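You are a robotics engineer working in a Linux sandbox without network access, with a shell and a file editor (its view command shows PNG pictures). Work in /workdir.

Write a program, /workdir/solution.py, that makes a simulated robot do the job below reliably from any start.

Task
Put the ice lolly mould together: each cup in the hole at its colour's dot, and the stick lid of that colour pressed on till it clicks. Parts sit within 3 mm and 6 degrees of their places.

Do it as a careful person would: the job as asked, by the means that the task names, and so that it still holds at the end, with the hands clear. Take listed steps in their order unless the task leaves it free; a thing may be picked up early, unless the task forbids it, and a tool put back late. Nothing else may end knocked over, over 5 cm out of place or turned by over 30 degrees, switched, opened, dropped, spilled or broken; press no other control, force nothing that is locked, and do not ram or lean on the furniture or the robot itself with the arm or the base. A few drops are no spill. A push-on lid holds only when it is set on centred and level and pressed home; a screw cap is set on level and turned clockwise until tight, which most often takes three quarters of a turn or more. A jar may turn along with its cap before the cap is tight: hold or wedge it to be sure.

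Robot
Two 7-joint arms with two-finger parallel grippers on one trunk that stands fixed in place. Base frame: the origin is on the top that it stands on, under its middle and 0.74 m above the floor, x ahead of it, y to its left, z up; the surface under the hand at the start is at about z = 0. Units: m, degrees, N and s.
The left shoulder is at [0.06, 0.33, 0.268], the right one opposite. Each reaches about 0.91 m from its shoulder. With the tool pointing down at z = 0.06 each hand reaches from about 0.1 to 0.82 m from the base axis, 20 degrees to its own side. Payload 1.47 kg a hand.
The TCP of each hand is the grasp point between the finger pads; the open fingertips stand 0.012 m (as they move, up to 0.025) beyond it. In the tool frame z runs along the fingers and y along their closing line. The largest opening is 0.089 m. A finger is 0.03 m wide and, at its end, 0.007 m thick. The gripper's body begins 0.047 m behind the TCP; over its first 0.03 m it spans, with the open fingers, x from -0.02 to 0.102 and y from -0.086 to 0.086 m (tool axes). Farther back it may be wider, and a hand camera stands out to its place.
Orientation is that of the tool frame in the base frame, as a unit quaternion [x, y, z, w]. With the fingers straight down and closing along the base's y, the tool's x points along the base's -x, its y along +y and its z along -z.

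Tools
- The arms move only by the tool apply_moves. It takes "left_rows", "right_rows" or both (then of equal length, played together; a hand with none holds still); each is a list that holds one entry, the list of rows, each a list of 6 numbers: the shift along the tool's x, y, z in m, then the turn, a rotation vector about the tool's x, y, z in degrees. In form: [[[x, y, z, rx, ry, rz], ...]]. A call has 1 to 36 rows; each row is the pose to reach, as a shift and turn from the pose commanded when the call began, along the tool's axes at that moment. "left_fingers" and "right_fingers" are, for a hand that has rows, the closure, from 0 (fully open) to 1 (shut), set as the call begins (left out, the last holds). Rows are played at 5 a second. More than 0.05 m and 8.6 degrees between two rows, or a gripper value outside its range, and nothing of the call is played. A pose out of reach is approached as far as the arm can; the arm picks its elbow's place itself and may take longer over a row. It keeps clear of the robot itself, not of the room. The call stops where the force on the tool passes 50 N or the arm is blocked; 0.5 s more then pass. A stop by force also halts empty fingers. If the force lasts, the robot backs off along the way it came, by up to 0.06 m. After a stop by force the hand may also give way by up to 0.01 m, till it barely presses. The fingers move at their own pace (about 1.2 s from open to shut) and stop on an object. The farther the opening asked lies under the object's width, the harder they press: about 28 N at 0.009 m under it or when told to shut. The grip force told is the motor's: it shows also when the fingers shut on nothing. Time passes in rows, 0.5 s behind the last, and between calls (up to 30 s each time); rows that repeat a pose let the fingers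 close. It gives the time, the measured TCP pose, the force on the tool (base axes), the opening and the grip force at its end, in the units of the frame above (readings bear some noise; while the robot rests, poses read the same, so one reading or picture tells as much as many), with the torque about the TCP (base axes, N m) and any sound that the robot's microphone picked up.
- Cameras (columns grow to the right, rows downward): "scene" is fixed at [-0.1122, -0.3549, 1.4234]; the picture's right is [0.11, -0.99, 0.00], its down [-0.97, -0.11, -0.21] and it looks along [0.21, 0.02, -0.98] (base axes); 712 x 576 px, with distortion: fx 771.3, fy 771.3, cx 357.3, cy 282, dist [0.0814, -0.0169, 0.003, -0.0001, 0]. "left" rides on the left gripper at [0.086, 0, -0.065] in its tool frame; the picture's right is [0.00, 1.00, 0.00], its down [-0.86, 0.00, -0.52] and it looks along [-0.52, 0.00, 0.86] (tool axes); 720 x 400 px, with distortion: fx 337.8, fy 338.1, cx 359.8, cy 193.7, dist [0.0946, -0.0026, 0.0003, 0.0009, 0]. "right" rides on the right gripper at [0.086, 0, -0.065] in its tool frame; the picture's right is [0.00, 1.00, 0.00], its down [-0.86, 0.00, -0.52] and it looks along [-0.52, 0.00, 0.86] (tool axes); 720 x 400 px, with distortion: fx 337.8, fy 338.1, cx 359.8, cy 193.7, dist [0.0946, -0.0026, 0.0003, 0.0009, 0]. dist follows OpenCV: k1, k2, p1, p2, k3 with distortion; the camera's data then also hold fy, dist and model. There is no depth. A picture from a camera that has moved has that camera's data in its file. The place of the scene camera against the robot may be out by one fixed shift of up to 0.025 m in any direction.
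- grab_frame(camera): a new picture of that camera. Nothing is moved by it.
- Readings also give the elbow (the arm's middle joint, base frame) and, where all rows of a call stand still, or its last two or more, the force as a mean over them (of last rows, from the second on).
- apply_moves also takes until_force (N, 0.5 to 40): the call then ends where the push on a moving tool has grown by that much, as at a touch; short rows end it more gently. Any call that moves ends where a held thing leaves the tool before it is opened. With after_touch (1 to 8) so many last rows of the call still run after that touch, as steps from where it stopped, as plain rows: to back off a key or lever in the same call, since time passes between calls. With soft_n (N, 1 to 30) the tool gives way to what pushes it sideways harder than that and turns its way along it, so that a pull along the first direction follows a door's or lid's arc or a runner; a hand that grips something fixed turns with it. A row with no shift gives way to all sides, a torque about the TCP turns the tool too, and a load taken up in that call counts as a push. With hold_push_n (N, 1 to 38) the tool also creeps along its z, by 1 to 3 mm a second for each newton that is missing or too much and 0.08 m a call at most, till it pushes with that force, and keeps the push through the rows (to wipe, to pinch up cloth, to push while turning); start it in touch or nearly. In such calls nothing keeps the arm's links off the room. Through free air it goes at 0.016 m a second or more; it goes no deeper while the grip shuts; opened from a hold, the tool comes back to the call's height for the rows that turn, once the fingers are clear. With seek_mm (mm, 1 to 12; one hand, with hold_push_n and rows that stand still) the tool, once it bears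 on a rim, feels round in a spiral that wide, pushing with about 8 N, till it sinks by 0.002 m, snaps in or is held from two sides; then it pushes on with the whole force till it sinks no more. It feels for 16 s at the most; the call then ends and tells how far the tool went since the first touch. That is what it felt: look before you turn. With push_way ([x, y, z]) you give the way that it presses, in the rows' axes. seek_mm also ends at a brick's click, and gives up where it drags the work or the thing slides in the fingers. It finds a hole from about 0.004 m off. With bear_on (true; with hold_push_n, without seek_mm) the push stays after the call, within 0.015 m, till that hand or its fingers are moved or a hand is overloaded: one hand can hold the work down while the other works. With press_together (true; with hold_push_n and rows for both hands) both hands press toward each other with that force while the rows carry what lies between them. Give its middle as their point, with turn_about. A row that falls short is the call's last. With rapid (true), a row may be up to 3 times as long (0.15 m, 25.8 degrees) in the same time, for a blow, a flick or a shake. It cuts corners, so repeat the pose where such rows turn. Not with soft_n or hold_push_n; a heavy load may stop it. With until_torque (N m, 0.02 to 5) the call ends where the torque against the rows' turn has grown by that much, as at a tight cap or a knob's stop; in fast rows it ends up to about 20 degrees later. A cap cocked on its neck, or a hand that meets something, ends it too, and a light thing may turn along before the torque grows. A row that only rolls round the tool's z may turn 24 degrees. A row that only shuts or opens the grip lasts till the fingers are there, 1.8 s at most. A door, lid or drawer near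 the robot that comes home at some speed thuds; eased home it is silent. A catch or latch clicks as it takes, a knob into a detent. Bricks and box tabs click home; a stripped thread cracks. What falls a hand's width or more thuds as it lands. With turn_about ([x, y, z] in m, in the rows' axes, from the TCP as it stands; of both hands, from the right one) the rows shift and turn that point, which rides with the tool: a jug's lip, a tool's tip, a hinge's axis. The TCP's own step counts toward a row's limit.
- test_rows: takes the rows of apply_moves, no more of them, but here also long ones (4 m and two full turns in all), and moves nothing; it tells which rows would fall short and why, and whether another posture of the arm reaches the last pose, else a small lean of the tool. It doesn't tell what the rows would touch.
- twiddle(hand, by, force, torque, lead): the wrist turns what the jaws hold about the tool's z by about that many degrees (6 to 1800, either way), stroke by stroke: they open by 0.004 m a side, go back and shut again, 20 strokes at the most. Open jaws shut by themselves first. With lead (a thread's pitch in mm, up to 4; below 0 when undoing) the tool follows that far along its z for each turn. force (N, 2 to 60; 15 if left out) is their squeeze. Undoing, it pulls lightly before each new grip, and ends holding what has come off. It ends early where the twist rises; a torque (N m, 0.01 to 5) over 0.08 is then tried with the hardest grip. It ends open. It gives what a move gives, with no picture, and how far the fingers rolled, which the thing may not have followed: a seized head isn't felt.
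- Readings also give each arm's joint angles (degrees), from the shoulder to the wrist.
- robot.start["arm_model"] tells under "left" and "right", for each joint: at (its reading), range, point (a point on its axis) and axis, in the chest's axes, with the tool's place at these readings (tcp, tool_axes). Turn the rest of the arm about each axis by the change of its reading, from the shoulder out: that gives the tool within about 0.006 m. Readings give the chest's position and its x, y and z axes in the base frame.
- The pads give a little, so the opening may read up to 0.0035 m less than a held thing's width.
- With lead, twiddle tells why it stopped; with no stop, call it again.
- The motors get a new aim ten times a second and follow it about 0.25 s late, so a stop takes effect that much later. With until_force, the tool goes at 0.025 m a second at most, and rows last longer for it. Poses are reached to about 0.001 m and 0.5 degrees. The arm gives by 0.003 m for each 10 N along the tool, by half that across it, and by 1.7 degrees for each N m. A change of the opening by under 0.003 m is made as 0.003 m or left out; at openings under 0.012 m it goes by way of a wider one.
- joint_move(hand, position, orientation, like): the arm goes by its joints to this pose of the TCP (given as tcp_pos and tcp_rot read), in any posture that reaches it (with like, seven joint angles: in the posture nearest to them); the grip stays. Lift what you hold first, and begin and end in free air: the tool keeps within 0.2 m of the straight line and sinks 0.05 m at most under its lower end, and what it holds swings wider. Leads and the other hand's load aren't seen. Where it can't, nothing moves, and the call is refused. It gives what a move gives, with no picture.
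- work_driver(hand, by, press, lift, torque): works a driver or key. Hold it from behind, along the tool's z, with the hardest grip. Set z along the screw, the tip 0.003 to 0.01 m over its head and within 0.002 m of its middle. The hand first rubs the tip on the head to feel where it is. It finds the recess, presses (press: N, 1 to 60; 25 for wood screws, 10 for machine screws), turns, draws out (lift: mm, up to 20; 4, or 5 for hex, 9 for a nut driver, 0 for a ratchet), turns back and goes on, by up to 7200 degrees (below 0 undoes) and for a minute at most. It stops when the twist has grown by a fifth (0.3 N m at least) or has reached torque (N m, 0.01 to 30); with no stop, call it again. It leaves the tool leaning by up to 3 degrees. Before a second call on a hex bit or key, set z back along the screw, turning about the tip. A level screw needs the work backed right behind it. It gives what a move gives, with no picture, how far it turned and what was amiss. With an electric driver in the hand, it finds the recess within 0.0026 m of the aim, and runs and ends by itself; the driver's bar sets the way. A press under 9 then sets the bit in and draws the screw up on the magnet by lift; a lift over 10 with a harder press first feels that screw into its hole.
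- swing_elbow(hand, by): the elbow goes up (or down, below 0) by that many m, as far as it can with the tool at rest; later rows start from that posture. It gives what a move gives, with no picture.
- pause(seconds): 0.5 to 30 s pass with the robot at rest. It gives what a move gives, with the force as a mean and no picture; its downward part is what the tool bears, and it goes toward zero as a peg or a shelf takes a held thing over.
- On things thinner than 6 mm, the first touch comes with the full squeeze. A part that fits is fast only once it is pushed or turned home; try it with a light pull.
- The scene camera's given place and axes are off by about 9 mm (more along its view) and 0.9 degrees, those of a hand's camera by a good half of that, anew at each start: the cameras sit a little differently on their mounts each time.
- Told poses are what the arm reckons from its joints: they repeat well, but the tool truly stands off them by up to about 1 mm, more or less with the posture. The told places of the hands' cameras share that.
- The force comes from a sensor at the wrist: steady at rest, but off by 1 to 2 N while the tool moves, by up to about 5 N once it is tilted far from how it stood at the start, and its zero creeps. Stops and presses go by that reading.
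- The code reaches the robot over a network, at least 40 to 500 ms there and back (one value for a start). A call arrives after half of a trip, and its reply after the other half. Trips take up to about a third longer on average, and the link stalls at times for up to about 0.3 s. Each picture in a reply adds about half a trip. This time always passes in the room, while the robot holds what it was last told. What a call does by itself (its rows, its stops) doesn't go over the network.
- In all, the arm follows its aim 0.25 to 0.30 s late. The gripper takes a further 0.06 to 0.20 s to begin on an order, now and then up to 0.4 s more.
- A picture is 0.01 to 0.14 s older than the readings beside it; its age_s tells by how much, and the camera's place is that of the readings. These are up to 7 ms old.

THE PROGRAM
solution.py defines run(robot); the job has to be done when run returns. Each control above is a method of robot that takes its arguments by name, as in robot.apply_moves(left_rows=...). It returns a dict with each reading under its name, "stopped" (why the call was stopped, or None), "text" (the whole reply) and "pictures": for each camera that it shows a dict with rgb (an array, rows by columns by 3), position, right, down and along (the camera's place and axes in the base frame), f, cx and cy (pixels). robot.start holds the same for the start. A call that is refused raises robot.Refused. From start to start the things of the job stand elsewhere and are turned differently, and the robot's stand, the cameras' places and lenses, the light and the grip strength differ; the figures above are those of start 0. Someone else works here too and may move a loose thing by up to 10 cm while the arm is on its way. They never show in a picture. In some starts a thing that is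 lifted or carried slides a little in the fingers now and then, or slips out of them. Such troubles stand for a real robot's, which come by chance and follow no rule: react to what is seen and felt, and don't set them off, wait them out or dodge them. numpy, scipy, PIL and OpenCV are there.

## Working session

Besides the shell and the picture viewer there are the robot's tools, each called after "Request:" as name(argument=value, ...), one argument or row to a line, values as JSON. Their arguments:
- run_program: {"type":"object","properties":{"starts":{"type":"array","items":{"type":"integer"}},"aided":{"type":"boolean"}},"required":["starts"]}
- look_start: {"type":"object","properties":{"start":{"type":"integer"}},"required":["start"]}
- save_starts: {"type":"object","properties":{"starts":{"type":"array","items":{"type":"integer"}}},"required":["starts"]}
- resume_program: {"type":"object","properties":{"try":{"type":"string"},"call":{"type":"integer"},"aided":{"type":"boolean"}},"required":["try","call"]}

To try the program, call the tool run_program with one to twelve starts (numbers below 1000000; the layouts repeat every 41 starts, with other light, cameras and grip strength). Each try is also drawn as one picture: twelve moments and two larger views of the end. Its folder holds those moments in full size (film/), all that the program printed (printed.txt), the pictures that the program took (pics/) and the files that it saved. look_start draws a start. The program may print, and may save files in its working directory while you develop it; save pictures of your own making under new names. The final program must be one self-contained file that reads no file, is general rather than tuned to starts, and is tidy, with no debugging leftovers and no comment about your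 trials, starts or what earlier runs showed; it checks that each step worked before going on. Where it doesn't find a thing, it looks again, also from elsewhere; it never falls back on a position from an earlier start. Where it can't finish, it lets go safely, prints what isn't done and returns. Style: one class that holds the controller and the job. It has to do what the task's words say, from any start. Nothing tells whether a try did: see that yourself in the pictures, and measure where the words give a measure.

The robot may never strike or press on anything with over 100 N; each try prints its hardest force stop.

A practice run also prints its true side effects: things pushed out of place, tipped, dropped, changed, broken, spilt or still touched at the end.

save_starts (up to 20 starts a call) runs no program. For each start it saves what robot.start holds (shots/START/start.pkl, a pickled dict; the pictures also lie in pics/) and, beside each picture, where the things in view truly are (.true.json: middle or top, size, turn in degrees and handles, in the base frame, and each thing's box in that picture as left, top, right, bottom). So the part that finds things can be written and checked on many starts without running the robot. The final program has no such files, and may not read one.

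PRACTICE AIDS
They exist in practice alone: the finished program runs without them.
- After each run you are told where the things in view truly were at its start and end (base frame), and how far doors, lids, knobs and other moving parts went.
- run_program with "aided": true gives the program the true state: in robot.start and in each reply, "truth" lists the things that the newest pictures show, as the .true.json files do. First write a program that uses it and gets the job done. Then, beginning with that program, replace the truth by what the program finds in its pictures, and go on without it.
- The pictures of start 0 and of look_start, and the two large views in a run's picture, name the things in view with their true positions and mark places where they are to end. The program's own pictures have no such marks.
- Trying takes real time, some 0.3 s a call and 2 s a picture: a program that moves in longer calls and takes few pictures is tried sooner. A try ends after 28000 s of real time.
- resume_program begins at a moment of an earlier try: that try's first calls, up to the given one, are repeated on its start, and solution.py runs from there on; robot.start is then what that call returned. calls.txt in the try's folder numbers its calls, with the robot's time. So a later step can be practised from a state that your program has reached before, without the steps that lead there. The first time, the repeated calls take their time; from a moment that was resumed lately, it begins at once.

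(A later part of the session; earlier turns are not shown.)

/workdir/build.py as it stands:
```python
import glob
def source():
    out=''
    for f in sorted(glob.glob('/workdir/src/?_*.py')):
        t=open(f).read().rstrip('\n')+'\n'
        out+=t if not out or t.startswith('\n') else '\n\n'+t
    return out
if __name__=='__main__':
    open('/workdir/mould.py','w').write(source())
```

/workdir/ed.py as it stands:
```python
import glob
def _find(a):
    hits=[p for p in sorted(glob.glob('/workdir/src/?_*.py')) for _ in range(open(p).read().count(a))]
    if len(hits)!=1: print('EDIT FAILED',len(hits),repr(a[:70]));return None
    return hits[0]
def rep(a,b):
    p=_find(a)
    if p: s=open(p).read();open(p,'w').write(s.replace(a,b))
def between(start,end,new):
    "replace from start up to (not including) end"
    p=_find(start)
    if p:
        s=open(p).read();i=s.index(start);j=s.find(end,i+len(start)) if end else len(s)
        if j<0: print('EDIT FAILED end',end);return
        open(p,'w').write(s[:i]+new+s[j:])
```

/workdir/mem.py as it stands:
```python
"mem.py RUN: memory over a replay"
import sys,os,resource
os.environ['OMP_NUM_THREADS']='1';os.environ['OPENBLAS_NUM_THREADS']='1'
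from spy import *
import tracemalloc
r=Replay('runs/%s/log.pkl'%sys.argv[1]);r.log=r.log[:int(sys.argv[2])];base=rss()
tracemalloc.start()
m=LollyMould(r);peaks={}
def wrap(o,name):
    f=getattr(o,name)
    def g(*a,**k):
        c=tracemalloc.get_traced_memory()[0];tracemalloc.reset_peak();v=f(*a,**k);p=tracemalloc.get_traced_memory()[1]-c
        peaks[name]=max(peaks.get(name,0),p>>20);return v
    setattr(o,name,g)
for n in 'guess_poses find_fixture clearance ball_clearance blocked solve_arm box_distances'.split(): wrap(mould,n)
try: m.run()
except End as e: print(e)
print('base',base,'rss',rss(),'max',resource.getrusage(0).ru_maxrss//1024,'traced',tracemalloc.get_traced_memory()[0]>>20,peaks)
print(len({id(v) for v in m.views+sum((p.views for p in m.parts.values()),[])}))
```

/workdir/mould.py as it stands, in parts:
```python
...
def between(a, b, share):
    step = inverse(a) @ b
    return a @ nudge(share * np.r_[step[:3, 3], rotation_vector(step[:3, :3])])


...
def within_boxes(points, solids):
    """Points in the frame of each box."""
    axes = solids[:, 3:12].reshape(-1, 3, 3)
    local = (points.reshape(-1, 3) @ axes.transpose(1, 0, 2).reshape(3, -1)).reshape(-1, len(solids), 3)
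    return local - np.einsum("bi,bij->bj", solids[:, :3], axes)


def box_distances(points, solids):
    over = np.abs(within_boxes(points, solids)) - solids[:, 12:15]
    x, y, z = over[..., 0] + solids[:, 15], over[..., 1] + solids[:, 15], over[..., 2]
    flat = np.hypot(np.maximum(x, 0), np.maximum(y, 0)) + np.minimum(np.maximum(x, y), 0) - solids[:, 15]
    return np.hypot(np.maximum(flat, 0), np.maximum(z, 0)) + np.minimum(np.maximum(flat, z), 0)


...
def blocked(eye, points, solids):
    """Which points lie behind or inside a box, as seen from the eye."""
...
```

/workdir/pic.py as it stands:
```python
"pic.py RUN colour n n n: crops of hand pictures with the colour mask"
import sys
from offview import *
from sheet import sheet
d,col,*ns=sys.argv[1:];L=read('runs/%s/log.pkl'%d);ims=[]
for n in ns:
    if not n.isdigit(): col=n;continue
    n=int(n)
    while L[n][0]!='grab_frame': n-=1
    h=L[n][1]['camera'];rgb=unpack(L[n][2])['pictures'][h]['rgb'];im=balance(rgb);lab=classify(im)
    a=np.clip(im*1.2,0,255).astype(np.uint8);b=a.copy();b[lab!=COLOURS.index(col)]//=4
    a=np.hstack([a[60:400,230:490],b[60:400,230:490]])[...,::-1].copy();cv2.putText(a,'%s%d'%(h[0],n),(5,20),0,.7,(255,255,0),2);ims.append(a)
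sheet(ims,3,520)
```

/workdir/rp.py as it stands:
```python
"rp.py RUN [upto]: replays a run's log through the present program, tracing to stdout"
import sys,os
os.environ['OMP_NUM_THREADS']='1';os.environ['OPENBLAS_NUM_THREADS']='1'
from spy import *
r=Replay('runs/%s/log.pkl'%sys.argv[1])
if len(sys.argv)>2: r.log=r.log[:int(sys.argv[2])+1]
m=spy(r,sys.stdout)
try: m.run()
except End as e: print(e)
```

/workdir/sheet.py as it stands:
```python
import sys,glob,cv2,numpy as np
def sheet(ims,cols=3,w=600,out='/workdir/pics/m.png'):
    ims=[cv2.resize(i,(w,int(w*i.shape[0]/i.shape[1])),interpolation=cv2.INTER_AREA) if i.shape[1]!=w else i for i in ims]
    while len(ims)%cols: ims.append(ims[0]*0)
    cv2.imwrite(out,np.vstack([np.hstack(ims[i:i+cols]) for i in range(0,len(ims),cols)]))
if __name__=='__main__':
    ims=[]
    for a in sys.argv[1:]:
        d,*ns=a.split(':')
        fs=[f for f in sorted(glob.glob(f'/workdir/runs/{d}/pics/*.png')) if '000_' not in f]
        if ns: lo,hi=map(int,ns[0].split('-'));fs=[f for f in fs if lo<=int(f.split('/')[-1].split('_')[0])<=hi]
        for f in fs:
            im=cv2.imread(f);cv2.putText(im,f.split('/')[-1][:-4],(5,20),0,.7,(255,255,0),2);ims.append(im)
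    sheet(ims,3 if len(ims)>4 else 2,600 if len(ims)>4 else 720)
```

```bash
cd /workdir && cat > /tmp/e8.py <<'EOF'
from ed import *
between('''    flat = points.reshape(-1, 3)
    if len(flat) > 2000:''','''

# ------''','''    if len(points) > 2000:
        return np.concatenate([blocked(eye, some, solids) for some in np.array_split(points, 2)])
    middle = points.mean(0)
    line = eye + np.linspace(0, 1, 16)[:, None] * (middle - eye)
    span = np.linalg.norm(points - middle, axis=1).max() + np.linalg.norm(middle - eye) / 30
    solids = solids[box_distances(line, solids).min(0) < span]
    if not len(solids):
        return np.zeros(len(points), bool)
    start = within_boxes(eye, solids)
    way = within_boxes(points, solids) - start + 1e-12
    half = solids[:, 12:15] - solids[:, 15:] * (0.1, 0.1, 0)
    a, b = (-half - start) / way, (half - start) / way
    enter, leave = np.minimum(a, b).max(2), np.maximum(a, b).min(2)
    return ((enter < leave) & (enter > 0) & (enter < 0.998)).any(1)
''')
EOF
PYTHONPATH=. python /tmp/e8.py; python build.py; awk 'length>120' mould.py; sed -i 's/im=balance(rgb)/im=rgb*white_balance(rgb)/' pic.py; time timeout 570 python mem.py 025_start39 130; python rp.py 025_start39 90 | cut -c1-130 > /tmp/a.txt; head -14 /tmp/a.txt; echo; head -14 runs/025_start39/trace.txt | cut -c1-130
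```

```text
end of log
base 155 rss 204 max 236 traced 42 {'box_distances': 1, 'clearance': 1, 'ball_clearance': 37, 'solve_arm': 3, 'find_fixture': 57, 'blocked': 8, 'guess_poses': 8}
36
   0    0  survey
  55   86   fit_mount right True [4.9 0.7 2.3]
  73  112   fit_mount left True [1.  4.3 1.2]
  73  112  work_on red cup
  73  112   plan_pick red cup left neck @0 o0.044 c0.7 e[-0.3  0.1 -1.2] t0/0 y0
  73  112   plan_pick red cup left neck @0 o0.044 c0.7 e[-0.3  0.1 -1.2] t0/0 y0
  76  146   plan_pick red cup left neck @0 o0.044 c-0.1 e[-0.7 -0.3 -0.7] t0/0 y-0
  81  156   take left red cup neck w0.0256 e[-0.5 -0.2 -0.7] t0/0 y1
  84  160   track_load red cup same n71 0.93 off [ 1.1 -0.2] ry-1 e[-0.6  0.2 -0.1] t0/0 y1
  86  163    track_load red cup same n65 0.93 off [0.8 0.1] ry-0 e[ 0.1  0.1 -0.4] t0/1 y0
  86  163   look_at_seat red cup stand [-0.3 -0.1]
  86  163   insert red cup
  87  169    lower red cup 0.065 0.015 -> 0.0655 
  88  169     track_load red cup same n70 0.92 off [0.7 0.3] ry-0 e[-0.1 -0.3 -0.2] t0/0 y-0

   0    0  survey
  55   86   fit_mount right True [4.9 0.7 2.3]
  73  112   fit_mount left True [1.  4.3 1.2]
  73  112  work_on red cup
  73  112   plan_pick red cup left neck @0 o0.044 c0.7 e[-0.3  0.1 -1.2] t0/0 y1
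  73  112   plan_pick red cup left neck @0 o0.044 c0.7 e[-0.3  0.1 -1.2] t0/0 y1
  76  146   plan_pick red cup left neck @0 o0.044 c-0.1 e[-0.7 -0.3 -0.7] t0/0 y0
  81  156   take left red cup neck w0.0256 e[-0.5 -0.2 -0.7] t0/0 y1
  84  160   track_load red cup same n71 0.93 off [ 1.1 -0.2] ry-1 e[-0.5  0.2 -0.1] t0/0 y1
  86  163    track_load red cup same n65 0.93 off [0.8 0.1] ry-0 e[ 0.1  0.1 -0.4] t0/1 y0
  86  163   look_at_seat red cup stand [-0.3 -0.1]
  86  163   insert red cup
  87  169    lower red cup 0.065 0.015 -> 0.0655 
  88  169     track_load red cup same n70 0.92 off [0.8 0.3] ry-0 e[-0.1 -0.3 -0.2] t0/0 y-0
real	1m30.185s
user	1m28.782s
sys	0m0.921s
```

Request:
run_program(
  starts=[5016,7011,7012,7014,7015,7017,7018,7019,7020,7021,7022,7023],
)

```text
start 5016: the program ran to its end; ended at 833 s after 533 calls; force stops 0; side effects: none; picture: runs/027_start5016/film.png
truly, at the start (base frame, m): lolly stand middle [0.371, 0.101, 0.033], turned 166.0 degrees; red lolly cup middle [0.331, 0.227, 0.043], turned 180.0 degrees; yellow lolly cup middle [0.085, 0.216, 0.043], turned -67.0 degrees; blue lolly cup middle [0.515, 0.38, 0.043], turned -169.0 degrees; green lolly cup middle [0.493, 0.285, 0.043], turned 85.0 degrees; purple lolly cup middle [0.34, 0.363, 0.048], turned -90.0 degrees; orange lolly cup middle [0.27, 0.277, 0.048], turned -90.0 degrees; red stick lid middle [0.457, -0.075, 0.02], turned 19.0 degrees; yellow stick lid middle [0.257, -0.286, 0.054], turned -79.0 degrees; blue stick lid middle [0.188, -0.299, 0.054], turned -79.0 degrees; green stick lid middle [0.103, -0.045, 0.02], turned -95.0 degrees; purple stick lid middle [0.44, -0.236, 0.02], turned 35.0 degrees; orange stick lid middle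 [0.242, -0.202, 0.054], turned -79.0 degrees; cup drainer middle [0.34, 0.32, 0.012], turned -90.0 degrees; leaflet middle [0.651, 0.08, 0.133], turned -88.0 degrees; stick block middle [0.249, -0.244, 0.028], turned -79.0 degrees
truly, at the end (base frame, m): lolly stand middle [0.371, 0.101, 0.033], turned 166.0 degrees; red lolly cup middle [0.429, 0.054, 0.054], turned 166.0 degrees; yellow lolly cup middle [0.364, 0.071, 0.054], turned -15.0 degrees; blue lolly cup middle [0.298, 0.086, 0.054], turned 165.0 degrees; green lolly cup middle [0.445, 0.114, 0.054], turned -14.0 degrees; purple lolly cup middle [0.378, 0.131, 0.054], turned -13.0 degrees; orange lolly cup middle [0.312, 0.149, 0.054], turned -14.0 degrees; red stick lid middle [0.429, 0.054, 0.087], turned 166.0 degrees; yellow stick lid middle [0.364, 0.071, 0.087], turned 165.0 degrees; blue stick lid middle [0.298, 0.086, 0.087], turned 165.0 degrees; green stick lid middle [0.445, 0.114, 0.087], turned 166.0 degrees; purple stick lid middle [0.378, 0.131, 0.087], turned 168.0 degrees; orange stick lid middle [0.312, 0.149, 0.087], turned -14.0 degrees
The mould is put together.

start 7011: the program ran to its end; ended at 853 s after 539 calls; force stops 0; side effects: none; picture: runs/027_start7011/film.png
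truly, at the start (base frame, m): lolly stand middle [0.326, -0.311, 0.033], turned -56.0 degrees; red lolly cup middle [0.205, -0.097, 0.048], turned -89.0 degrees; yellow lolly cup middle [0.172, 0.085, 0.043], turned 8.0 degrees; blue lolly cup middle [0.274, -0.01, 0.048], turned -89.0 degrees; green lolly cup middle [0.373, -0.052, 0.043], turned 28.0 degrees; purple lolly cup middle [0.318, 0.103, 0.043], turned 136.0 degrees; orange lolly cup middle [0.135, -0.098, 0.048], turned -89.0 degrees; red stick lid middle [0.457, -0.554, 0.02], turned 117.0 degrees; yellow stick lid middle [0.284, -0.71, 0.02], turned 66.0 degrees; blue stick lid middle [0.079, -0.591, 0.02], turned 132.0 degrees; green stick lid middle [0.022, -0.482, 0.02], turned -141.0 degrees; purple stick lid middle [0.354, -0.635, 0.054], turned -10.0 degrees; orange stick lid middle [0.29, -0.507, 0.054], turned -90.0 degrees; leaflet middle [0.579, -0.313, 0.133], turned -96.0 degrees; biscuit box middle [0.65, 0.23, 0.055], turned -82.0 degrees; stick block middle [0.29, -0.55, 0.028], turned -90.0 degrees
truly, at the end (base frame, m): lolly stand middle [0.326, -0.311, 0.033], turned -56.0 degrees; red lolly cup middle [0.314, -0.237, 0.054], turned -56.0 degrees; yellow lolly cup middle [0.352, -0.293, 0.054], turned 124.0 degrees; blue lolly cup middle [0.39, -0.349, 0.054], turned -56.0 degrees; green lolly cup middle [0.261, -0.272, 0.054], turned 124.0 degrees; purple lolly cup middle [0.299, -0.328, 0.054], turned 124.0 degrees; orange lolly cup middle [0.337, -0.384, 0.054], turned -57.0 degrees; red stick lid middle [0.314, -0.237, 0.087], turned 124.0 degrees; yellow stick lid middle [0.352, -0.293, 0.087], turned -56.0 degrees; blue stick lid middle [0.39, -0.349, 0.087], turned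 125.0 degrees; green stick lid middle [0.261, -0.272, 0.087], turned 125.0 degrees; purple stick lid middle [0.299, -0.328, 0.087], turned 125.0 degrees; orange stick lid middle [0.337, -0.384, 0.087], turned -55.0 degrees
the purple lid has slid in the fingers
The mould is put together.

start 7012: the program ran to its end; ended at 887 s after 509 calls; force stops 0; side effects: none; picture: runs/027_start7012/film.png
truly, at the start (base frame, m): lolly stand middle [0.265, -0.26, 0.033], turned 36.0 degrees; red lolly cup middle [0.31, -0.038, 0.043], turned -45.0 degrees; yellow lolly cup middle [0.239, 0.101, 0.048], turned -87.0 degrees; blue lolly cup middle [0.501, 0.102, 0.043], turned -31.0 degrees; green lolly cup middle [0.454, -0.146, 0.043], turned -166.0 degrees; purple lolly cup middle [0.309, 0.105, 0.048], turned -87.0 degrees; orange lolly cup middle [0.17, -0.088, 0.043], turned -107.0 degrees; red stick lid middle [0.448, -0.478, 0.054], turned 126.0 degrees; yellow stick lid middle [0.349, -0.574, 0.053], turned -150.0 degrees; blue stick lid middle [0.109, -0.55, 0.02], turned 68.0 degrees; green stick lid middle [0.204, -0.451, 0.02], turned -2.0 degrees; purple stick lid middle [0.54, -0.619, 0.02], turned -29.0 degrees; orange stick lid middle [0.341, -0.442, 0.054], turned -89.0 degrees; stick block middle [0.341, -0.485, 0.028], turned -89.0 degrees; cup drainer middle [0.312, 0.062, 0.012], turned -87.0 degrees
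truly, at the end (base frame, m): lolly stand middle [0.265, -0.26, 0.033], turned 36.0 degrees; red lolly cup middle [0.192, -0.276, 0.054], turned -144.0 degrees; yellow lolly cup middle [0.246, -0.236, 0.054], turned 36.0 degrees; blue lolly cup middle [0.302, -0.194, 0.054], turned -144.0 degrees; green lolly cup middle [0.229, -0.326, 0.054], turned -144.0 degrees; purple lolly cup middle [0.283, -0.285, 0.054], turned 36.0 degrees; orange lolly cup middle [0.338, -0.246, 0.054], turned 36.0 degrees; red stick lid middle [0.192, -0.276, 0.087], turned -143.0 degrees; yellow stick lid middle [0.246, -0.236, 0.087], turned -143.0 degrees; blue stick lid middle [0.302, -0.194, 0.087], turned 37.0 degrees; green stick lid middle [0.229, -0.326, 0.087], turned -143.0 degrees; purple stick lid middle [0.283, -0.285, 0.087], turned -144.0 degrees; orange stick lid middle [0.338, -0.246, 0.087], turned 36.0 degrees
The mould is put together.

start 7014: the program ran to its end; ended at 770 s after 479 calls; force stops 0; side effects: none; picture: runs/027_start7014/film.png
truly, at the start (base frame, m): lolly stand middle [0.362, 0.064, 0.033], turned -3.0 degrees; red lolly cup middle [0.405, 0.238, 0.043], turned 110.0 degrees; yellow lolly cup middle [0.335, 0.391, 0.048], turned -94.0 degrees; blue lolly cup middle [0.475, 0.381, 0.048], turned -94.0 degrees; green lolly cup middle [0.475, 0.193, 0.043], turned 63.0 degrees; purple lolly cup middle [0.405, 0.386, 0.048], turned -94.0 degrees; orange lolly cup middle [0.193, 0.188, 0.043], turned -110.0 degrees; red stick lid middle [0.435, -0.052, 0.02], turned -142.0 degrees; yellow stick lid middle [0.248, -0.251, 0.054], turned -94.0 degrees; blue stick lid middle [0.142, -0.23, 0.054], turned -139.0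 degrees; purple stick lid middle [0.318, -0.256, 0.054], turned -94.0 degrees; orange stick lid middle [0.237, -0.061, 0.02], turned 83.0 degrees; cup drainer middle [0.402, 0.343, 0.012], turned -94.0 degrees; leaflet middle [0.644, 0.054, 0.133], turned -94.0 degrees; stick block middle [0.251, -0.208, 0.028], turned -94.0 degrees
truly, at the end (base frame, m): lolly stand middle [0.362, 0.064, 0.033], turned -3.0 degrees; red lolly cup middle [0.296, 0.097, 0.054], turned -2.0 degrees; yellow lolly cup middle [0.363, 0.096, 0.054], turned 177.0 degrees; blue lolly cup middle [0.432, 0.091, 0.054], turned 177.0 degrees; green lolly cup middle [0.292, 0.037, 0.054], turned -1.0 degrees; purple lolly cup middle [0.36, 0.034, 0.054], turned -3.0 degrees; orange lolly cup middle [0.428, 0.028, 0.054], turned -3.0 degrees; red stick lid middle [0.296, 0.097, 0.087], turned 179.0 degrees; yellow stick lid middle [0.363, 0.096, 0.087], turned 177.0 degrees; blue stick lid middle [0.432, 0.091, 0.087], turned 179.0 degrees; green stick lid middle [0.292, 0.037, 0.087], turned 180.0 degrees; purple stick lid middle [0.36, 0.034, 0.087], turned 176.0 degrees; orange stick lid middle [0.428, 0.028, 0.087], turned 178.0 degrees
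the red cup has slipped out of the hand
The mould is put together.

start 7015: the program ran to its end; ended at 884 s after 450 calls; force stops 0; side effects: none; picture: runs/027_start7015/film.png
truly, at the start (base frame, m): lolly stand middle [0.204, 0.052, 0.033], turned -136.0 degrees; red lolly cup middle [0.389, 0.311, 0.048], turned -66.0 degrees; yellow lolly cup middle [0.291, 0.362, 0.048], turned -66.0 degrees; blue lolly cup middle [0.41, 0.473, 0.043], turned -177.0 degrees; green lolly cup middle [0.453, 0.339, 0.048], turned -66.0 degrees; purple lolly cup middle [0.355, 0.39, 0.048], turned -66.0 degrees; orange lolly cup middle [0.179, 0.272, 0.043], turned -100.0 degrees; red stick lid middle [0.445, -0.14, 0.054], turned -89.0 degrees; yellow stick lid middle [0.377, -0.227, 0.054], turned -89.0 degrees; blue stick lid middle [0.248, -0.328, 0.02], turned -120.0 degrees; green stick lid middle [0.202, -0.231, 0.02], turned 72.0 degrees; purple stick lid middle [0.447, -0.226, 0.054], turned -89.0 degrees; orange stick lid middle [0.376, -0.101, 0.054], turned 172.0 degrees; stick block middle [0.376, -0.184, 0.028], turned -89.0 degrees; cup drainer middle [0.372, 0.35, 0.012], turned -66.0 degrees; leaflet middle [0.639, -0.006, 0.133], turned -84.0 degrees
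truly, at the end (base frame, m): lolly stand middle [0.204, 0.052, 0.033], turned -136.0 degrees; red lolly cup middle [0.274, 0.079, 0.054], turned -136.0 degrees; yellow lolly cup middle [0.226, 0.031, 0.054], turned 44.0 degrees; blue lolly cup middle [0.177, -0.016, 0.054], turned 44.0 degrees; green lolly cup middle [0.231, 0.123, 0.054], turned -136.0 degrees; purple lolly cup middle [0.183, 0.075, 0.054], turned -136.0 degrees; orange lolly cup middle [0.134, 0.028, 0.054], turned -135.0 degrees; red stick lid middle [0.274, 0.079, 0.087], turned 45.0 degrees; yellow stick lid middle [0.226, 0.031, 0.087], turned 44.0 degrees; blue stick lid middle [0.177, -0.016, 0.087], turned -136.0 degrees; green stick lid middle [0.231, 0.123, 0.087], turned 44.0 degrees; purple stick lid middle [0.183, 0.075, 0.087], turned 44.0 degrees; orange stick lid middle [0.134, 0.028, 0.087], turned 45.0 degrees
The mould is put together.

start 7017: the program ran to its end; ended at 1157 s after 602 calls; force stops 0; side effects: none; picture: runs/027_start7017/film.png
truly, at the start (base frame, m): lolly stand middle [0.204, -0.06, 0.033], turned 68.0 degrees; red lolly cup middle [0.38, 0.212, 0.048], turned -104.0 degrees; yellow lolly cup middle [0.332, 0.312, 0.048], turned -104.0 degrees; blue lolly cup middle [0.468, 0.279, 0.048], turned -104.0 degrees; green lolly cup middle [0.477, 0.092, 0.043], turned -100.0 degrees; purple lolly cup middle [0.4, 0.295, 0.048], turned -104.0 degrees; orange lolly cup middle [0.211, 0.156, 0.043], turned 131.0 degrees; red stick lid middle [0.47, -0.237, 0.052], turned 8.0 degrees; yellow stick lid middle [0.334, -0.49, 0.02], turned -22.0 degrees; blue stick lid middle [0.287, -0.369, 0.054], turned 164.0 degrees; green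 stick lid middle [0.287, -0.241, 0.054], turned -91.0 degrees; purple stick lid middle [0.426, -0.329, 0.054], turned -91.0 degrees; orange stick lid middle [0.357, -0.242, 0.054], turned -91.0 degrees; stick block middle [0.356, -0.285, 0.028], turned -91.0 degrees; cup drainer middle [0.39, 0.254, 0.012], turned -104.0 degrees; leaflet middle [0.624, -0.06, 0.133], turned -90.0 degrees
truly, at the end (base frame, m): lolly stand middle [0.204, -0.06, 0.033], turned 68.0 degrees; red lolly cup middle [0.15, -0.111, 0.054], turned -113.0 degrees; yellow lolly cup middle [0.176, -0.05, 0.054], turned 66.0 degrees; blue lolly cup middle [0.201, 0.016, 0.054], turned -112.0 degrees; green lolly cup middle [0.207, -0.134, 0.054], turned -113.0 degrees; purple lolly cup middle [0.233, -0.073, 0.054], turned 68.0 degrees; orange lolly cup middle [0.258, -0.008, 0.054], turned -112.0 degrees; red stick lid middle [0.15, -0.111, 0.087], turned -113.0 degrees; yellow stick lid middle [0.176, -0.05, 0.087], turned 67.0 degrees; blue stick lid middle [0.201, 0.016, 0.087], turned 69.0 degrees; green stick lid middle [0.207, -0.134, 0.087], turned 68.0 degrees; purple stick lid middle [0.233, -0.073, 0.087], turned -112.0 degrees; orange stick lid middle [0.258, -0.008, 0.087], turned -110.0 degrees
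the left arm was stopped: stopped (left hand): the held thing left the tool; the commanded pose is now the measured one
the blue lid did not go in
the right arm was stopped: stopped (right hand): the held thing left the tool; the commanded pose is now the measured one
The mould is put together.

start 7018: the program ran to its end; ended at 981 s after 540 calls; force stops 0; side effects: none; picture: runs/027_start7018/film.png
truly, at the start (base frame, m): lolly stand middle [0.294, -0.009, 0.033], turned -117.0 degrees; red lolly cup middle [0.336, 0.19, 0.048], turned -83.0 degrees; yellow lolly cup middle [0.151, 0.211, 0.043], turned 163.0 degrees; blue lolly cup middle [0.395, 0.284, 0.048], turned -83.0 degrees; green lolly cup middle [0.405, 0.199, 0.048], turned -83.0 degrees; purple lolly cup middle [0.325, 0.275, 0.048], turned -83.0 degrees; orange lolly cup middle [0.093, -0.013, 0.043], turned 125.0 degrees; red stick lid middle [0.309, -0.185, 0.02], turned -123.0 degrees; yellow stick lid middle [0.331, -0.389, 0.054], turned -76.0 degrees; blue stick lid middle [0.276, -0.453, 0.052], turned 94.0 degrees; green stick lid middle [0.059, -0.129, 0.02], turned -80.0 degrees; purple stick lid middle [0.422, -0.313, 0.054], turned 171.0 degrees; orange stick lid middle [0.31, -0.305, 0.054], turned -76.0 degrees; leaflet middle [0.605, 0.042, 0.133], turned -90.0 degrees; stick block middle [0.32, -0.347, 0.028], turned -76.0 degrees; cup drainer middle [0.33, 0.233, 0.012], turned -83.0 degrees
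truly, at the end (base frame, m): lolly stand middle [0.294, -0.008, 0.033], turned -117.0 degrees; red lolly cup middle [0.351, 0.037, 0.054], turned 63.0 degrees; yellow lolly cup middle [0.32, -0.023, 0.054], turned -118.0 degrees; blue lolly cup middle [0.289, -0.084, 0.054], turned 63.0 degrees; orange lolly cup middle [0.234, -0.054, 0.054], turned 63.0 degrees; yellow stick lid middle [0.32, -0.023, 0.087], turned -117.0 degrees; blue stick lid middle [0.289, -0.084, 0.087], turned -117.0 degrees; green stick lid middle [0.297, 0.065, 0.087], turned -117.0 degrees; orange stick lid middle [0.234, -0.054, 0.087], turned 62.0 degrees
The mould is put together.

start 7019: the program ran to its end; ended at 809 s after 448 calls; force stops 0; side effects: none; picture: runs/027_start7019/film.png
truly, at the start (base frame, m): lolly stand middle [0.308, -0.221, 0.033], turned 137.0 degrees; red lolly cup middle [0.333, -0.043, 0.048], turned -90.0 degrees; yellow lolly cup middle [0.117, 0.05, 0.043], turned -68.0 degrees; blue lolly cup middle [0.514, 0.042, 0.043], turned 37.0 degrees; green lolly cup middle [0.403, -0.043, 0.048], turned -90.0 degrees; purple lolly cup middle [0.384, 0.2, 0.043], turned 5.0 degrees; red stick lid middle [0.46, -0.399, 0.02], turned 167.0 degrees; yellow stick lid middle [0.345, -0.587, 0.054], turned 65.0 degrees; blue stick lid middle [0.137, -0.452, 0.02], turned -44.0 degrees; green stick lid middle [0.251, -0.41, 0.053], turned -55.0 degrees; purple stick lid middle [0.444, -0.488, 0.054], turned -70.0 degrees; orange stick lid middle [0.34, -0.457, 0.054], turned -90.0 degrees; cup drainer middle [0.333, 0.0, 0.012], turned -90.0 degrees; stick block middle [0.34, -0.5, 0.028], turned -90.0 degrees; leaflet middle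 [0.617, -0.289, 0.133], turned -90.0 degrees
truly, at the end (base frame, m): lolly stand middle [0.309, -0.221, 0.033], turned 137.0 degrees; red lolly cup middle [0.336, -0.29, 0.054], turned 138.0 degrees; yellow lolly cup middle [0.286, -0.244, 0.054], turned -44.0 degrees; blue lolly cup middle [0.237, -0.196, 0.054], turned -43.0 degrees; green lolly cup middle [0.378, -0.246, 0.054], turned -44.0 degrees; purple lolly cup middle [0.329, -0.199, 0.054], turned -44.0 degrees; orange lolly cup middle [0.279, -0.152, 0.054], turned -43.0 degrees; red stick lid middle [0.336, -0.29, 0.087], turned 139.0 degrees; yellow stick lid middle [0.286, -0.244, 0.087], turned 137.0 degrees; blue stick lid middle [0.237, -0.196, 0.087], turned 135.0 degrees; green stick lid middle [0.378, -0.246, 0.087], turned -43.0 degrees; purple stick lid middle [0.329, -0.199, 0.087], turned 136.0 degrees; orange stick lid middle [0.279, -0.152, 0.087], turned -43.0 degrees
The mould is put together.

start 7020: the program ran to its end; ended at 879 s after 530 calls; force stops 0; side effects: none; picture: runs/027_start7020/film.png
truly, at the start (base frame, m): lolly stand middle [0.321, 0.168, 0.033], turned 9.0 degrees; red lolly cup middle [0.29, 0.327, 0.048], turned -90.0 degrees; blue lolly cup middle [0.489, 0.418, 0.043], turned 176.0 degrees; green lolly cup middle [0.433, 0.355, 0.043], turned -27.0 degrees; purple lolly cup middle [0.29, 0.413, 0.048], turned -90.0 degrees; orange lolly cup middle [0.22, 0.327, 0.048], turned -90.0 degrees; red stick lid middle [0.395, -0.092, 0.054], turned -128.0 degrees; yellow stick lid middle [0.29, -0.193, 0.054], turned -90.0 degrees; blue stick lid middle [0.075, -0.178, 0.02], turned -20.0 degrees; green stick lid middle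 [0.236, 0.006, 0.02], turned -153.0 degrees; purple stick lid middle [0.311, -0.299, 0.02], turned -146.0 degrees; orange stick lid middle [0.372, 0.01, 0.02], turned -122.0 degrees; cup drainer middle [0.29, 0.37, 0.012], turned -90.0 degrees; biscuit box middle [0.65, 0.63, 0.055], turned -82.0 degrees; leaflet middle [0.587, 0.06, 0.133], turned -91.0 degrees; stick block middle [0.29, -0.15, 0.028], turned -90.0 degrees
truly, at the end (base frame, m): lolly stand middle [0.321, 0.168, 0.033], turned 9.0 degrees; red lolly cup middle [0.249, 0.186, 0.054], turned 9.0 degrees; yellow lolly cup middle [0.316, 0.197, 0.054], turned 9.0 degrees; blue lolly cup middle [0.382, 0.209, 0.054], turned -169.0 degrees; green lolly cup middle [0.259, 0.125, 0.054], turned 9.0 degrees; purple lolly cup middle [0.326, 0.137, 0.054], turned -171.0 degrees; orange lolly cup middle [0.394, 0.148, 0.054], turned 9.0 degrees; red stick lid middle [0.249, 0.186, 0.087], turned -172.0 degrees; yellow stick lid middle [0.316, 0.197, 0.087], turned -170.0 degrees; blue stick lid middle [0.382, 0.209, 0.087], turned 10.0 degrees; green stick lid middle [0.259, 0.125, 0.087], turned -171.0 degrees; purple stick lid middle [0.326, 0.137, 0.087], turned -172.0 degrees; orange stick lid middle [0.394, 0.148, 0.087], turned -171.0 degrees
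The mould is put together.

start 7021: the program ran to its end; ended at 953 s after 522 calls; force stops 0; side effects: none; picture: runs/027_start7021/film.png
truly, at the start (base frame, m): lolly stand middle [0.404, 0.087, 0.033], turned -66.0 degrees; red lolly cup middle [0.281, 0.273, 0.048], turned -90.0 degrees; yellow lolly cup middle [0.2, 0.419, 0.043], turned -110.0 degrees; blue lolly cup middle [0.437, 0.402, 0.043], turned -124.0 degrees; green lolly cup middle [0.489, 0.321, 0.043], turned 63.0 degrees; purple lolly cup middle [0.29, 0.437, 0.043], turned 83.0 degrees; orange lolly cup middle [0.211, 0.274, 0.048], turned -90.0 degrees; red stick lid middle [0.487, -0.153, 0.02], turned -10.0 degrees; yellow stick lid middle [0.34, -0.243, 0.054], turned -90.0 degrees; blue stick lid middle [0.093, -0.155, 0.02], turned 140.0 degrees; green stick lid middle [0.164, -0.002, 0.02], turned -137.0 degrees; purple stick lid middle [0.52, -0.288, 0.02], turned 92.0 degrees; orange stick lid middle [0.314, -0.091, 0.02], turned -103.0 degrees; leaflet middle [0.646, 0.095, 0.133], turned -93.0 degrees; cup drainer middle [0.282, 0.316, 0.012], turned -90.0 degrees; stick block middle [0.34, -0.2, 0.028], turned -90.0 degrees
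truly, at the end (base frame, m): lolly stand middle [0.404, 0.087, 0.033], turned -66.0 degrees; red lolly cup middle [0.404, 0.161, 0.054], turned -65.0 degrees; yellow lolly cup middle [0.432, 0.098, 0.054], turned 115.0 degrees; blue lolly cup middle [0.461, 0.037, 0.054], turned -66.0 degrees; green lolly cup middle [0.347, 0.135, 0.054], turned 115.0 degrees; purple lolly cup middle [0.375, 0.074, 0.054], turned -65.0 degrees; orange lolly cup middle [0.404, 0.011, 0.054], turned -66.0 degrees; red stick lid middle [0.404, 0.161, 0.087], turned -65.0 degrees; yellow stick lid middle [0.432, 0.098, 0.087], turned -66.0 degrees; blue stick lid middle [0.461, 0.037, 0.087], turned 114.0 degrees; green stick lid middle [0.347, 0.135, 0.087], turned 114.0 degrees; purple stick lid middle [0.375, 0.074, 0.087], turned -64.0 degrees; orange stick lid middle [0.404, 0.011, 0.087], turned 114.0 degrees
The mould is put together.

start 7022: the program ran to its end; ended at 864 s after 489 calls; force stops 0; side effects: none; picture: runs/027_start7022/film.png
truly, at the start (base frame, m): lolly stand middle [0.177, 0.091, 0.033], turned -7.0 degrees; red lolly cup middle [0.379, 0.202, 0.043], turned -18.0 degrees; yellow lolly cup middle [0.171, 0.375, 0.043], turned 85.0 degrees; blue lolly cup middle [0.419, 0.427, 0.043], turned -45.0 degrees; green lolly cup middle [0.459, 0.243, 0.048], turned -99.0 degrees; purple lolly cup middle [0.206, 0.455, 0.043], turned 145.0 degrees; orange lolly cup middle [0.188, 0.241, 0.043], turned 155.0 degrees; red stick lid middle [0.442, -0.072, 0.02], turned 76.0 degrees; yellow stick lid middle [0.37, -0.362, 0.03], turned 99.0 degrees; blue stick lid middle [0.215, -0.204, 0.054], turned 2.0 degrees; green stick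 lid middle [0.149, -0.091, 0.054], turned 11.0 degrees; purple stick lid middle [0.538, -0.251, 0.02], turned -51.0 degrees; orange stick lid middle [0.253, -0.063, 0.054], turned -77.0 degrees; leaflet middle [0.625, 0.052, 0.133], turned -91.0 degrees; stick block middle [0.263, -0.105, 0.028], turned -77.0 degrees; cup drainer middle [0.396, 0.296, 0.012], turned -99.0 degrees
truly, at the end (base frame, m): lolly stand middle [0.177, 0.091, 0.033], turned -7.0 degrees; red lolly cup middle [0.113, 0.13, 0.054], turned -8.0 degrees; yellow lolly cup middle [0.18, 0.123, 0.054], turned -8.0 degrees; blue lolly cup middle [0.248, 0.114, 0.054], turned -6.0 degrees; green lolly cup middle [0.105, 0.07, 0.054], turned 173.0 degrees; purple lolly cup middle [0.174, 0.061, 0.054], turned 173.0 degrees; orange lolly cup middle [0.24, 0.051, 0.054], turned 172.0 degrees; red stick lid middle [0.113, 0.13, 0.087], turned -8.0 degrees; yellow stick lid middle [0.18, 0.123, 0.087], turned -8.0 degrees; blue stick lid middle [0.248, 0.114, 0.087], turned -7.0 degrees; green stick lid middle [0.105, 0.07, 0.087], turned 173.0 degrees; purple stick lid middle [0.174, 0.061, 0.087], turned 173.0 degrees; orange stick lid middle [0.24, 0.051, 0.087], turned -9.0 degrees
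The mould is put together.

start 7023: the program ran to its end; ended at 789 s after 456 calls; force stops 0; side effects: none; picture: runs/027_start7023/film.png
truly, at the start (base frame, m): lolly stand middle [0.205, 0.022, 0.033], turned 167.0 degrees; red lolly cup middle [0.242, 0.201, 0.043], turned 35.0 degrees; yellow lolly cup middle [0.406, 0.463, 0.043], turned 160.0 degrees; blue lolly cup middle [0.497, 0.322, 0.043], turned -66.0 degrees; green lolly cup middle [0.339, 0.174, 0.043], turned -143.0 degrees; purple lolly cup middle [0.34, 0.363, 0.048], turned -90.0 degrees; orange lolly cup middle [0.27, 0.277, 0.048], turned -90.0 degrees; red stick lid middle [0.442, 0.002, 0.02], turned -74.0 degrees; yellow stick lid middle [0.308, -0.309, 0.054], turned 121.0 degrees; blue stick lid middle [0.169, -0.173, 0.02], turned -51.0 degrees; green stick lid middle [0.324, -0.171, 0.054], turned -118.0 degrees; purple stick lid middle [0.408, -0.312, 0.054], turned -118.0 degrees; orange stick lid middle [0.386, -0.204, 0.054], turned -118.0 degrees; stick block middle [0.366, -0.242, 0.028], turned -118.0 degrees; cup drainer middle [0.34, 0.32, 0.012], turned -90.0 degrees; leaflet middle [0.65, 0.153, 0.133], turned -88.0 degrees
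truly, at the end (base frame, m): lolly stand middle [0.205, 0.022, 0.033], turned 167.0 degrees; red lolly cup middle [0.265, -0.025, 0.054], turned -13.0 degrees; yellow lolly cup middle [0.198, -0.009, 0.054], turned -14.0 degrees; blue lolly cup middle [0.132, 0.005, 0.054], turned 167.0 degrees; green lolly cup middle [0.277, 0.036, 0.054], turned 167.0 degrees; purple lolly cup middle [0.211, 0.051, 0.054], turned 167.0 degrees; orange lolly cup middle [0.145, 0.066, 0.054], turned 167.0 degrees; red stick lid middle [0.265, -0.025, 0.087], turned 167.0 degrees; yellow stick lid middle [0.198, -0.009, 0.087], turned -13.0 degrees; blue stick lid middle [0.132, 0.005, 0.087], turned -12.0 degrees; green stick lid middle [0.277, 0.036, 0.087], turned -12.0 degrees; purple stick lid middle [0.211, 0.051, 0.087], turned -13.0 degrees; orange stick lid middle [0.145, 0.066, 0.087], turned 167.0 degrees
The mould is put together.
```

```bash
cd /workdir && cmp solution.py mould.py && echo same && cat last.py && ls runs | tail -15 && python last.py runs/027_start7018
```

```text
same
"last.py RUNDIR...: the last picture that each run took"
import sys,glob,cv2
from sheet import sheet
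ims=[]
for d in sys.argv[1:]:
    p=sorted(glob.glob(d+'/pics/*.png'),key=lambda p:int(p.split('/')[-1].split('_')[0]))[-1];a=cv2.imread(p)[:,110:610].copy()
    cv2.putText(a,d.split('_')[-1],(5,20),0,.7,(255,255,0),2);ims.append(a)
sheet(ims,min(len(ims),3),500)
026_start5035
026_start5039
026_start5041
027_start5016
027_start7011
027_start7012
027_start7014
027_start7015
027_start7017
027_start7018
027_start7019
027_start7020
027_start7021
027_start7022
027_start7023
```

View /workdir/pics/m.png

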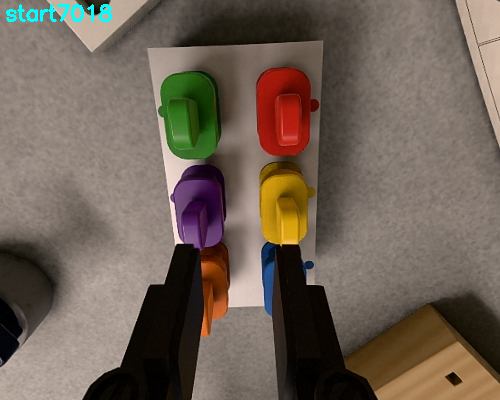

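```bash
cd /workdir && ls runs/027_start7018 runs/027_start7018/film && cat runs/027_start7018/printed.txt && tail -5 runs/027_start7018/calls.txt
```

```text
runs/027_start7018:
calls.txt
film
film.png
pics
printed.txt
solution.py

runs/027_start7018/film:
00_0s.png
01_38s.png
02_63s.png
03_105s.png
04_184s.png
05_256s.png
06_321s.png
07_442s.png
08_607s.png
09_790s.png
10_876s.png
11_981s.png
The mould is put together.
536 973.7 s joint_move
537 973.9 s grab_frame
538 976.7 s joint_move
539 979.2 s joint_move
540 981.0 s joint_move
```

View /workdir/runs/027_start7018/film.png

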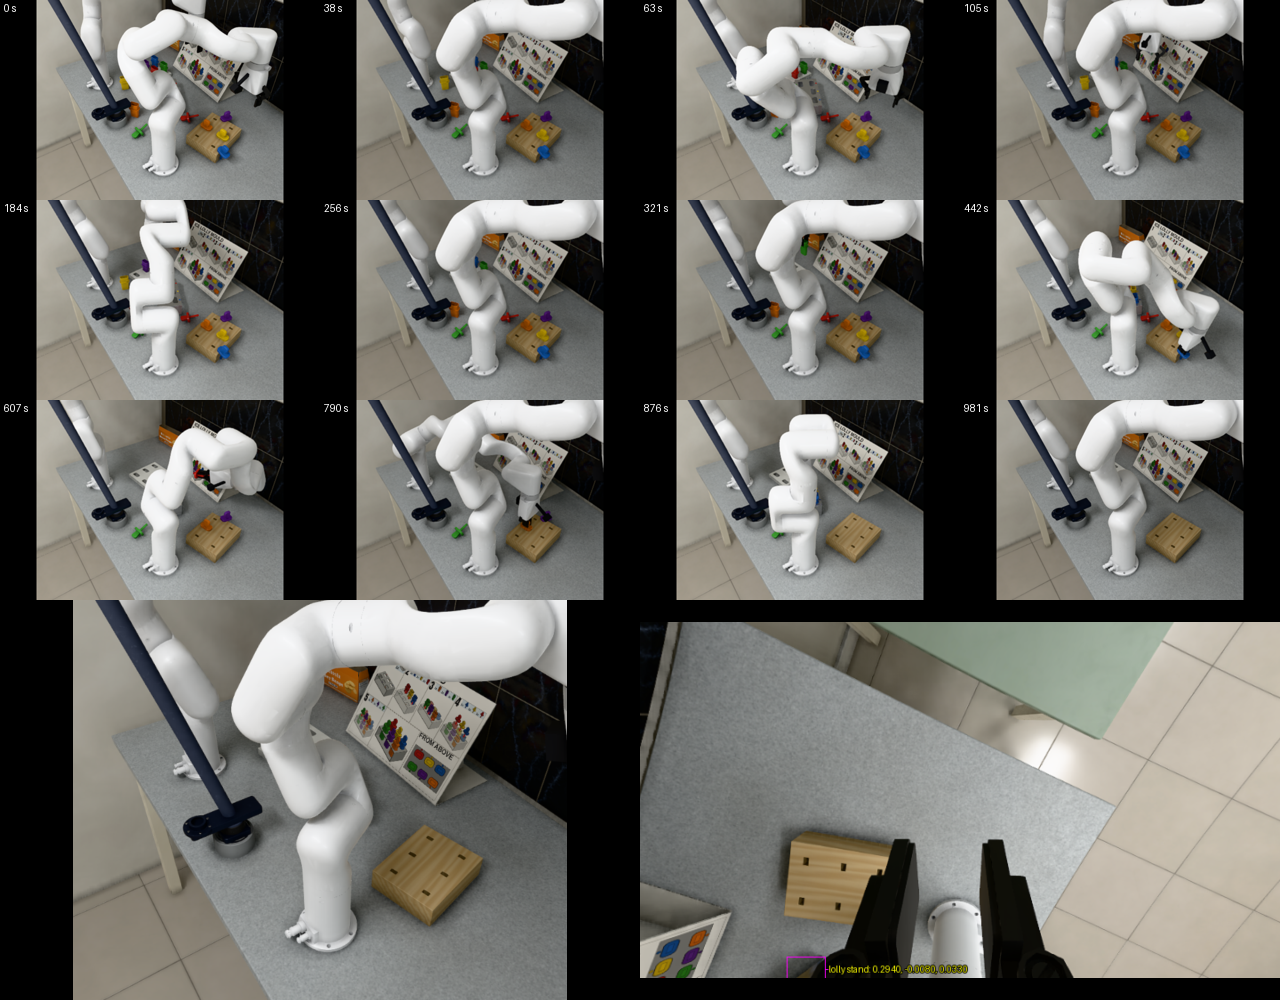

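```bash
cd /workdir && wc -l solution.py && cmp solution.py runs/027_start7018/solution.py && echo "same as run" && grep -nE "open\(|np\.load|imread|imwrite|pickle|truth|start [0-9]|trial|debug" solution.py | head; grep -n "^class \|^def \|^import\|^from" solution.py; ls runs/027_start7018/pics | tail -5; cat runs/027_*/printed.txt
```

```text
1999 solution.py
same as run
7:from itertools import combinations, islice, permutations, product
8:from types import SimpleNamespace as Record
10:import cv2
11:import numpy as np
12:from scipy.optimize import least_squares, linear_sum_assignment
13:from scipy.sparse.csgraph import dijkstra
14:from scipy.spatial.transform import Rotation
25:def pose(position=(0, 0, 0), rotation=None):
33:def shift(x=0.0, y=0.0, z=0.0):
37:def turn(axis, degrees):
47:def level(x, y, z, yaw):
51:def nudge(step):
56:def inverse(frame):
60:def carry(frame, points):
64:def rotation_vector(rotation):
68:def lean(frame):
73:def apart(a, b):
79:def twin(frame, like):
84:def between(a, b, share):
89:def rounded(half_a, half_b, radius):
99:def loft(*rings):
104:def blade(low, high, half_x, half_y, radius):
112:def boxes(frame, sizes):
118:def swollen(solids, margin):
122:def within_boxes(points, solids):
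129:def box_distances(points, solids):
136:def clearance(centres, radii, solids, enough=0.05):
150:def ball_clearance(centres, radii, others, other_radii):
157:def carry_all(frames, points):
161:def blocked(eye, points, solids):
207:def fingertip(width):
212:def knuckle(width):
217:def hand_balls(width):
234:def padded_hand(width):
241:def hand_boxes(tool, width):
252:def build_arm(model, chest):
270:def link_frames(arm, joints):
282:def tool_at(arm, joints):
286:def arm_balls(arm, joints):
293:def wrist_lead(arm, joints):
301:def solve_arm(arm, tools, seeds):
327:def seed_postures(arm, tools, unusual):
372:def build_grasps(shape, sites, skews, pitch):
393:def handover_costs(shape, grasp):
411:def build_shape(solids, sizes, tilts, sites, ends):
433:def build_shapes():
461:def white_balance(rgb):
473:def classify(image):
498:def project(view, points):
512:def rays(view, pixels):
520:def on_plane(view, pixels, height):
525:def lookup(image, pixels, outside):
533:def interpolate(image, pixels):
538:def outline(view, solids, frame, spacing):
564:def edge_offsets(view, colour, pixels, normals, reach):
584:def patches(view, colour, least):
593:def pixel_area(view, pixel, height):
599:def find_dots(view):
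627:def align(model, points):
634:def match_stand(view, holes=None):
655:def face_scores(views, images, fixture, places, gap):
674:def find_fixture(views, fixture):
705:def find_table_edge(view):
715:def hidden(view, part, points, solids):
721:def merged(view, part, points):
729:def evidence(views, part, points, solids):
742:def find_seeds(views, part, solids, prints):
766:def guess_poses(views, part, solids, origin, frames, spans):
792:def trace(view, part, frame, solids, reach, slip):
812:def fit_part(views, part, frame, solids, spreads, pivot=None, anchor=None):
858:def merit(fit):
862:def fit_at(views, part, seed, solids, resting):
877:def find_parts(views, parts, solids, prints):
908:class LollyMould:
1998:def run(robot):
574_right.png
587_right.json
587_right.png
590_right.json
590_right.png
The mould is put together.
the purple lid has slid in the fingers
The mould is put together.
The mould is put together.
the red cup has slipped out of the hand
The mould is put together.
The mould is put together.
the left arm was stopped: stopped (left hand): the held thing left the tool; the commanded pose is now the measured one
the blue lid did not go in
the right arm was stopped: stopped (right hand): the held thing left the tool; the commanded pose is now the measured one
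The mould is put together.
The mould is put together.
The mould is put together.
The mould is put together.
The mould is put together.
The mould is put together.
The mould is put together.
```

```bash
cd /workdir && cmp solution.py versions/v027.py && cat > solution.py <<'EOF'
def run(robot):
    for thing in robot.start["truth"]:
        print(thing)
EOF
sed -n 530,540p runs/027_start7018/calls.txt
```

```text
530 965.5 s apply_moves
531 966.7 s apply_moves
532 967.8 s apply_moves
533 970.2 s apply_moves
534 972.0 s apply_moves
535 972.2 s grab_frame
536 973.7 s joint_move
537 973.9 s grab_frame
538 976.7 s joint_move
539 979.2 s joint_move
540 981.0 s joint_move
```

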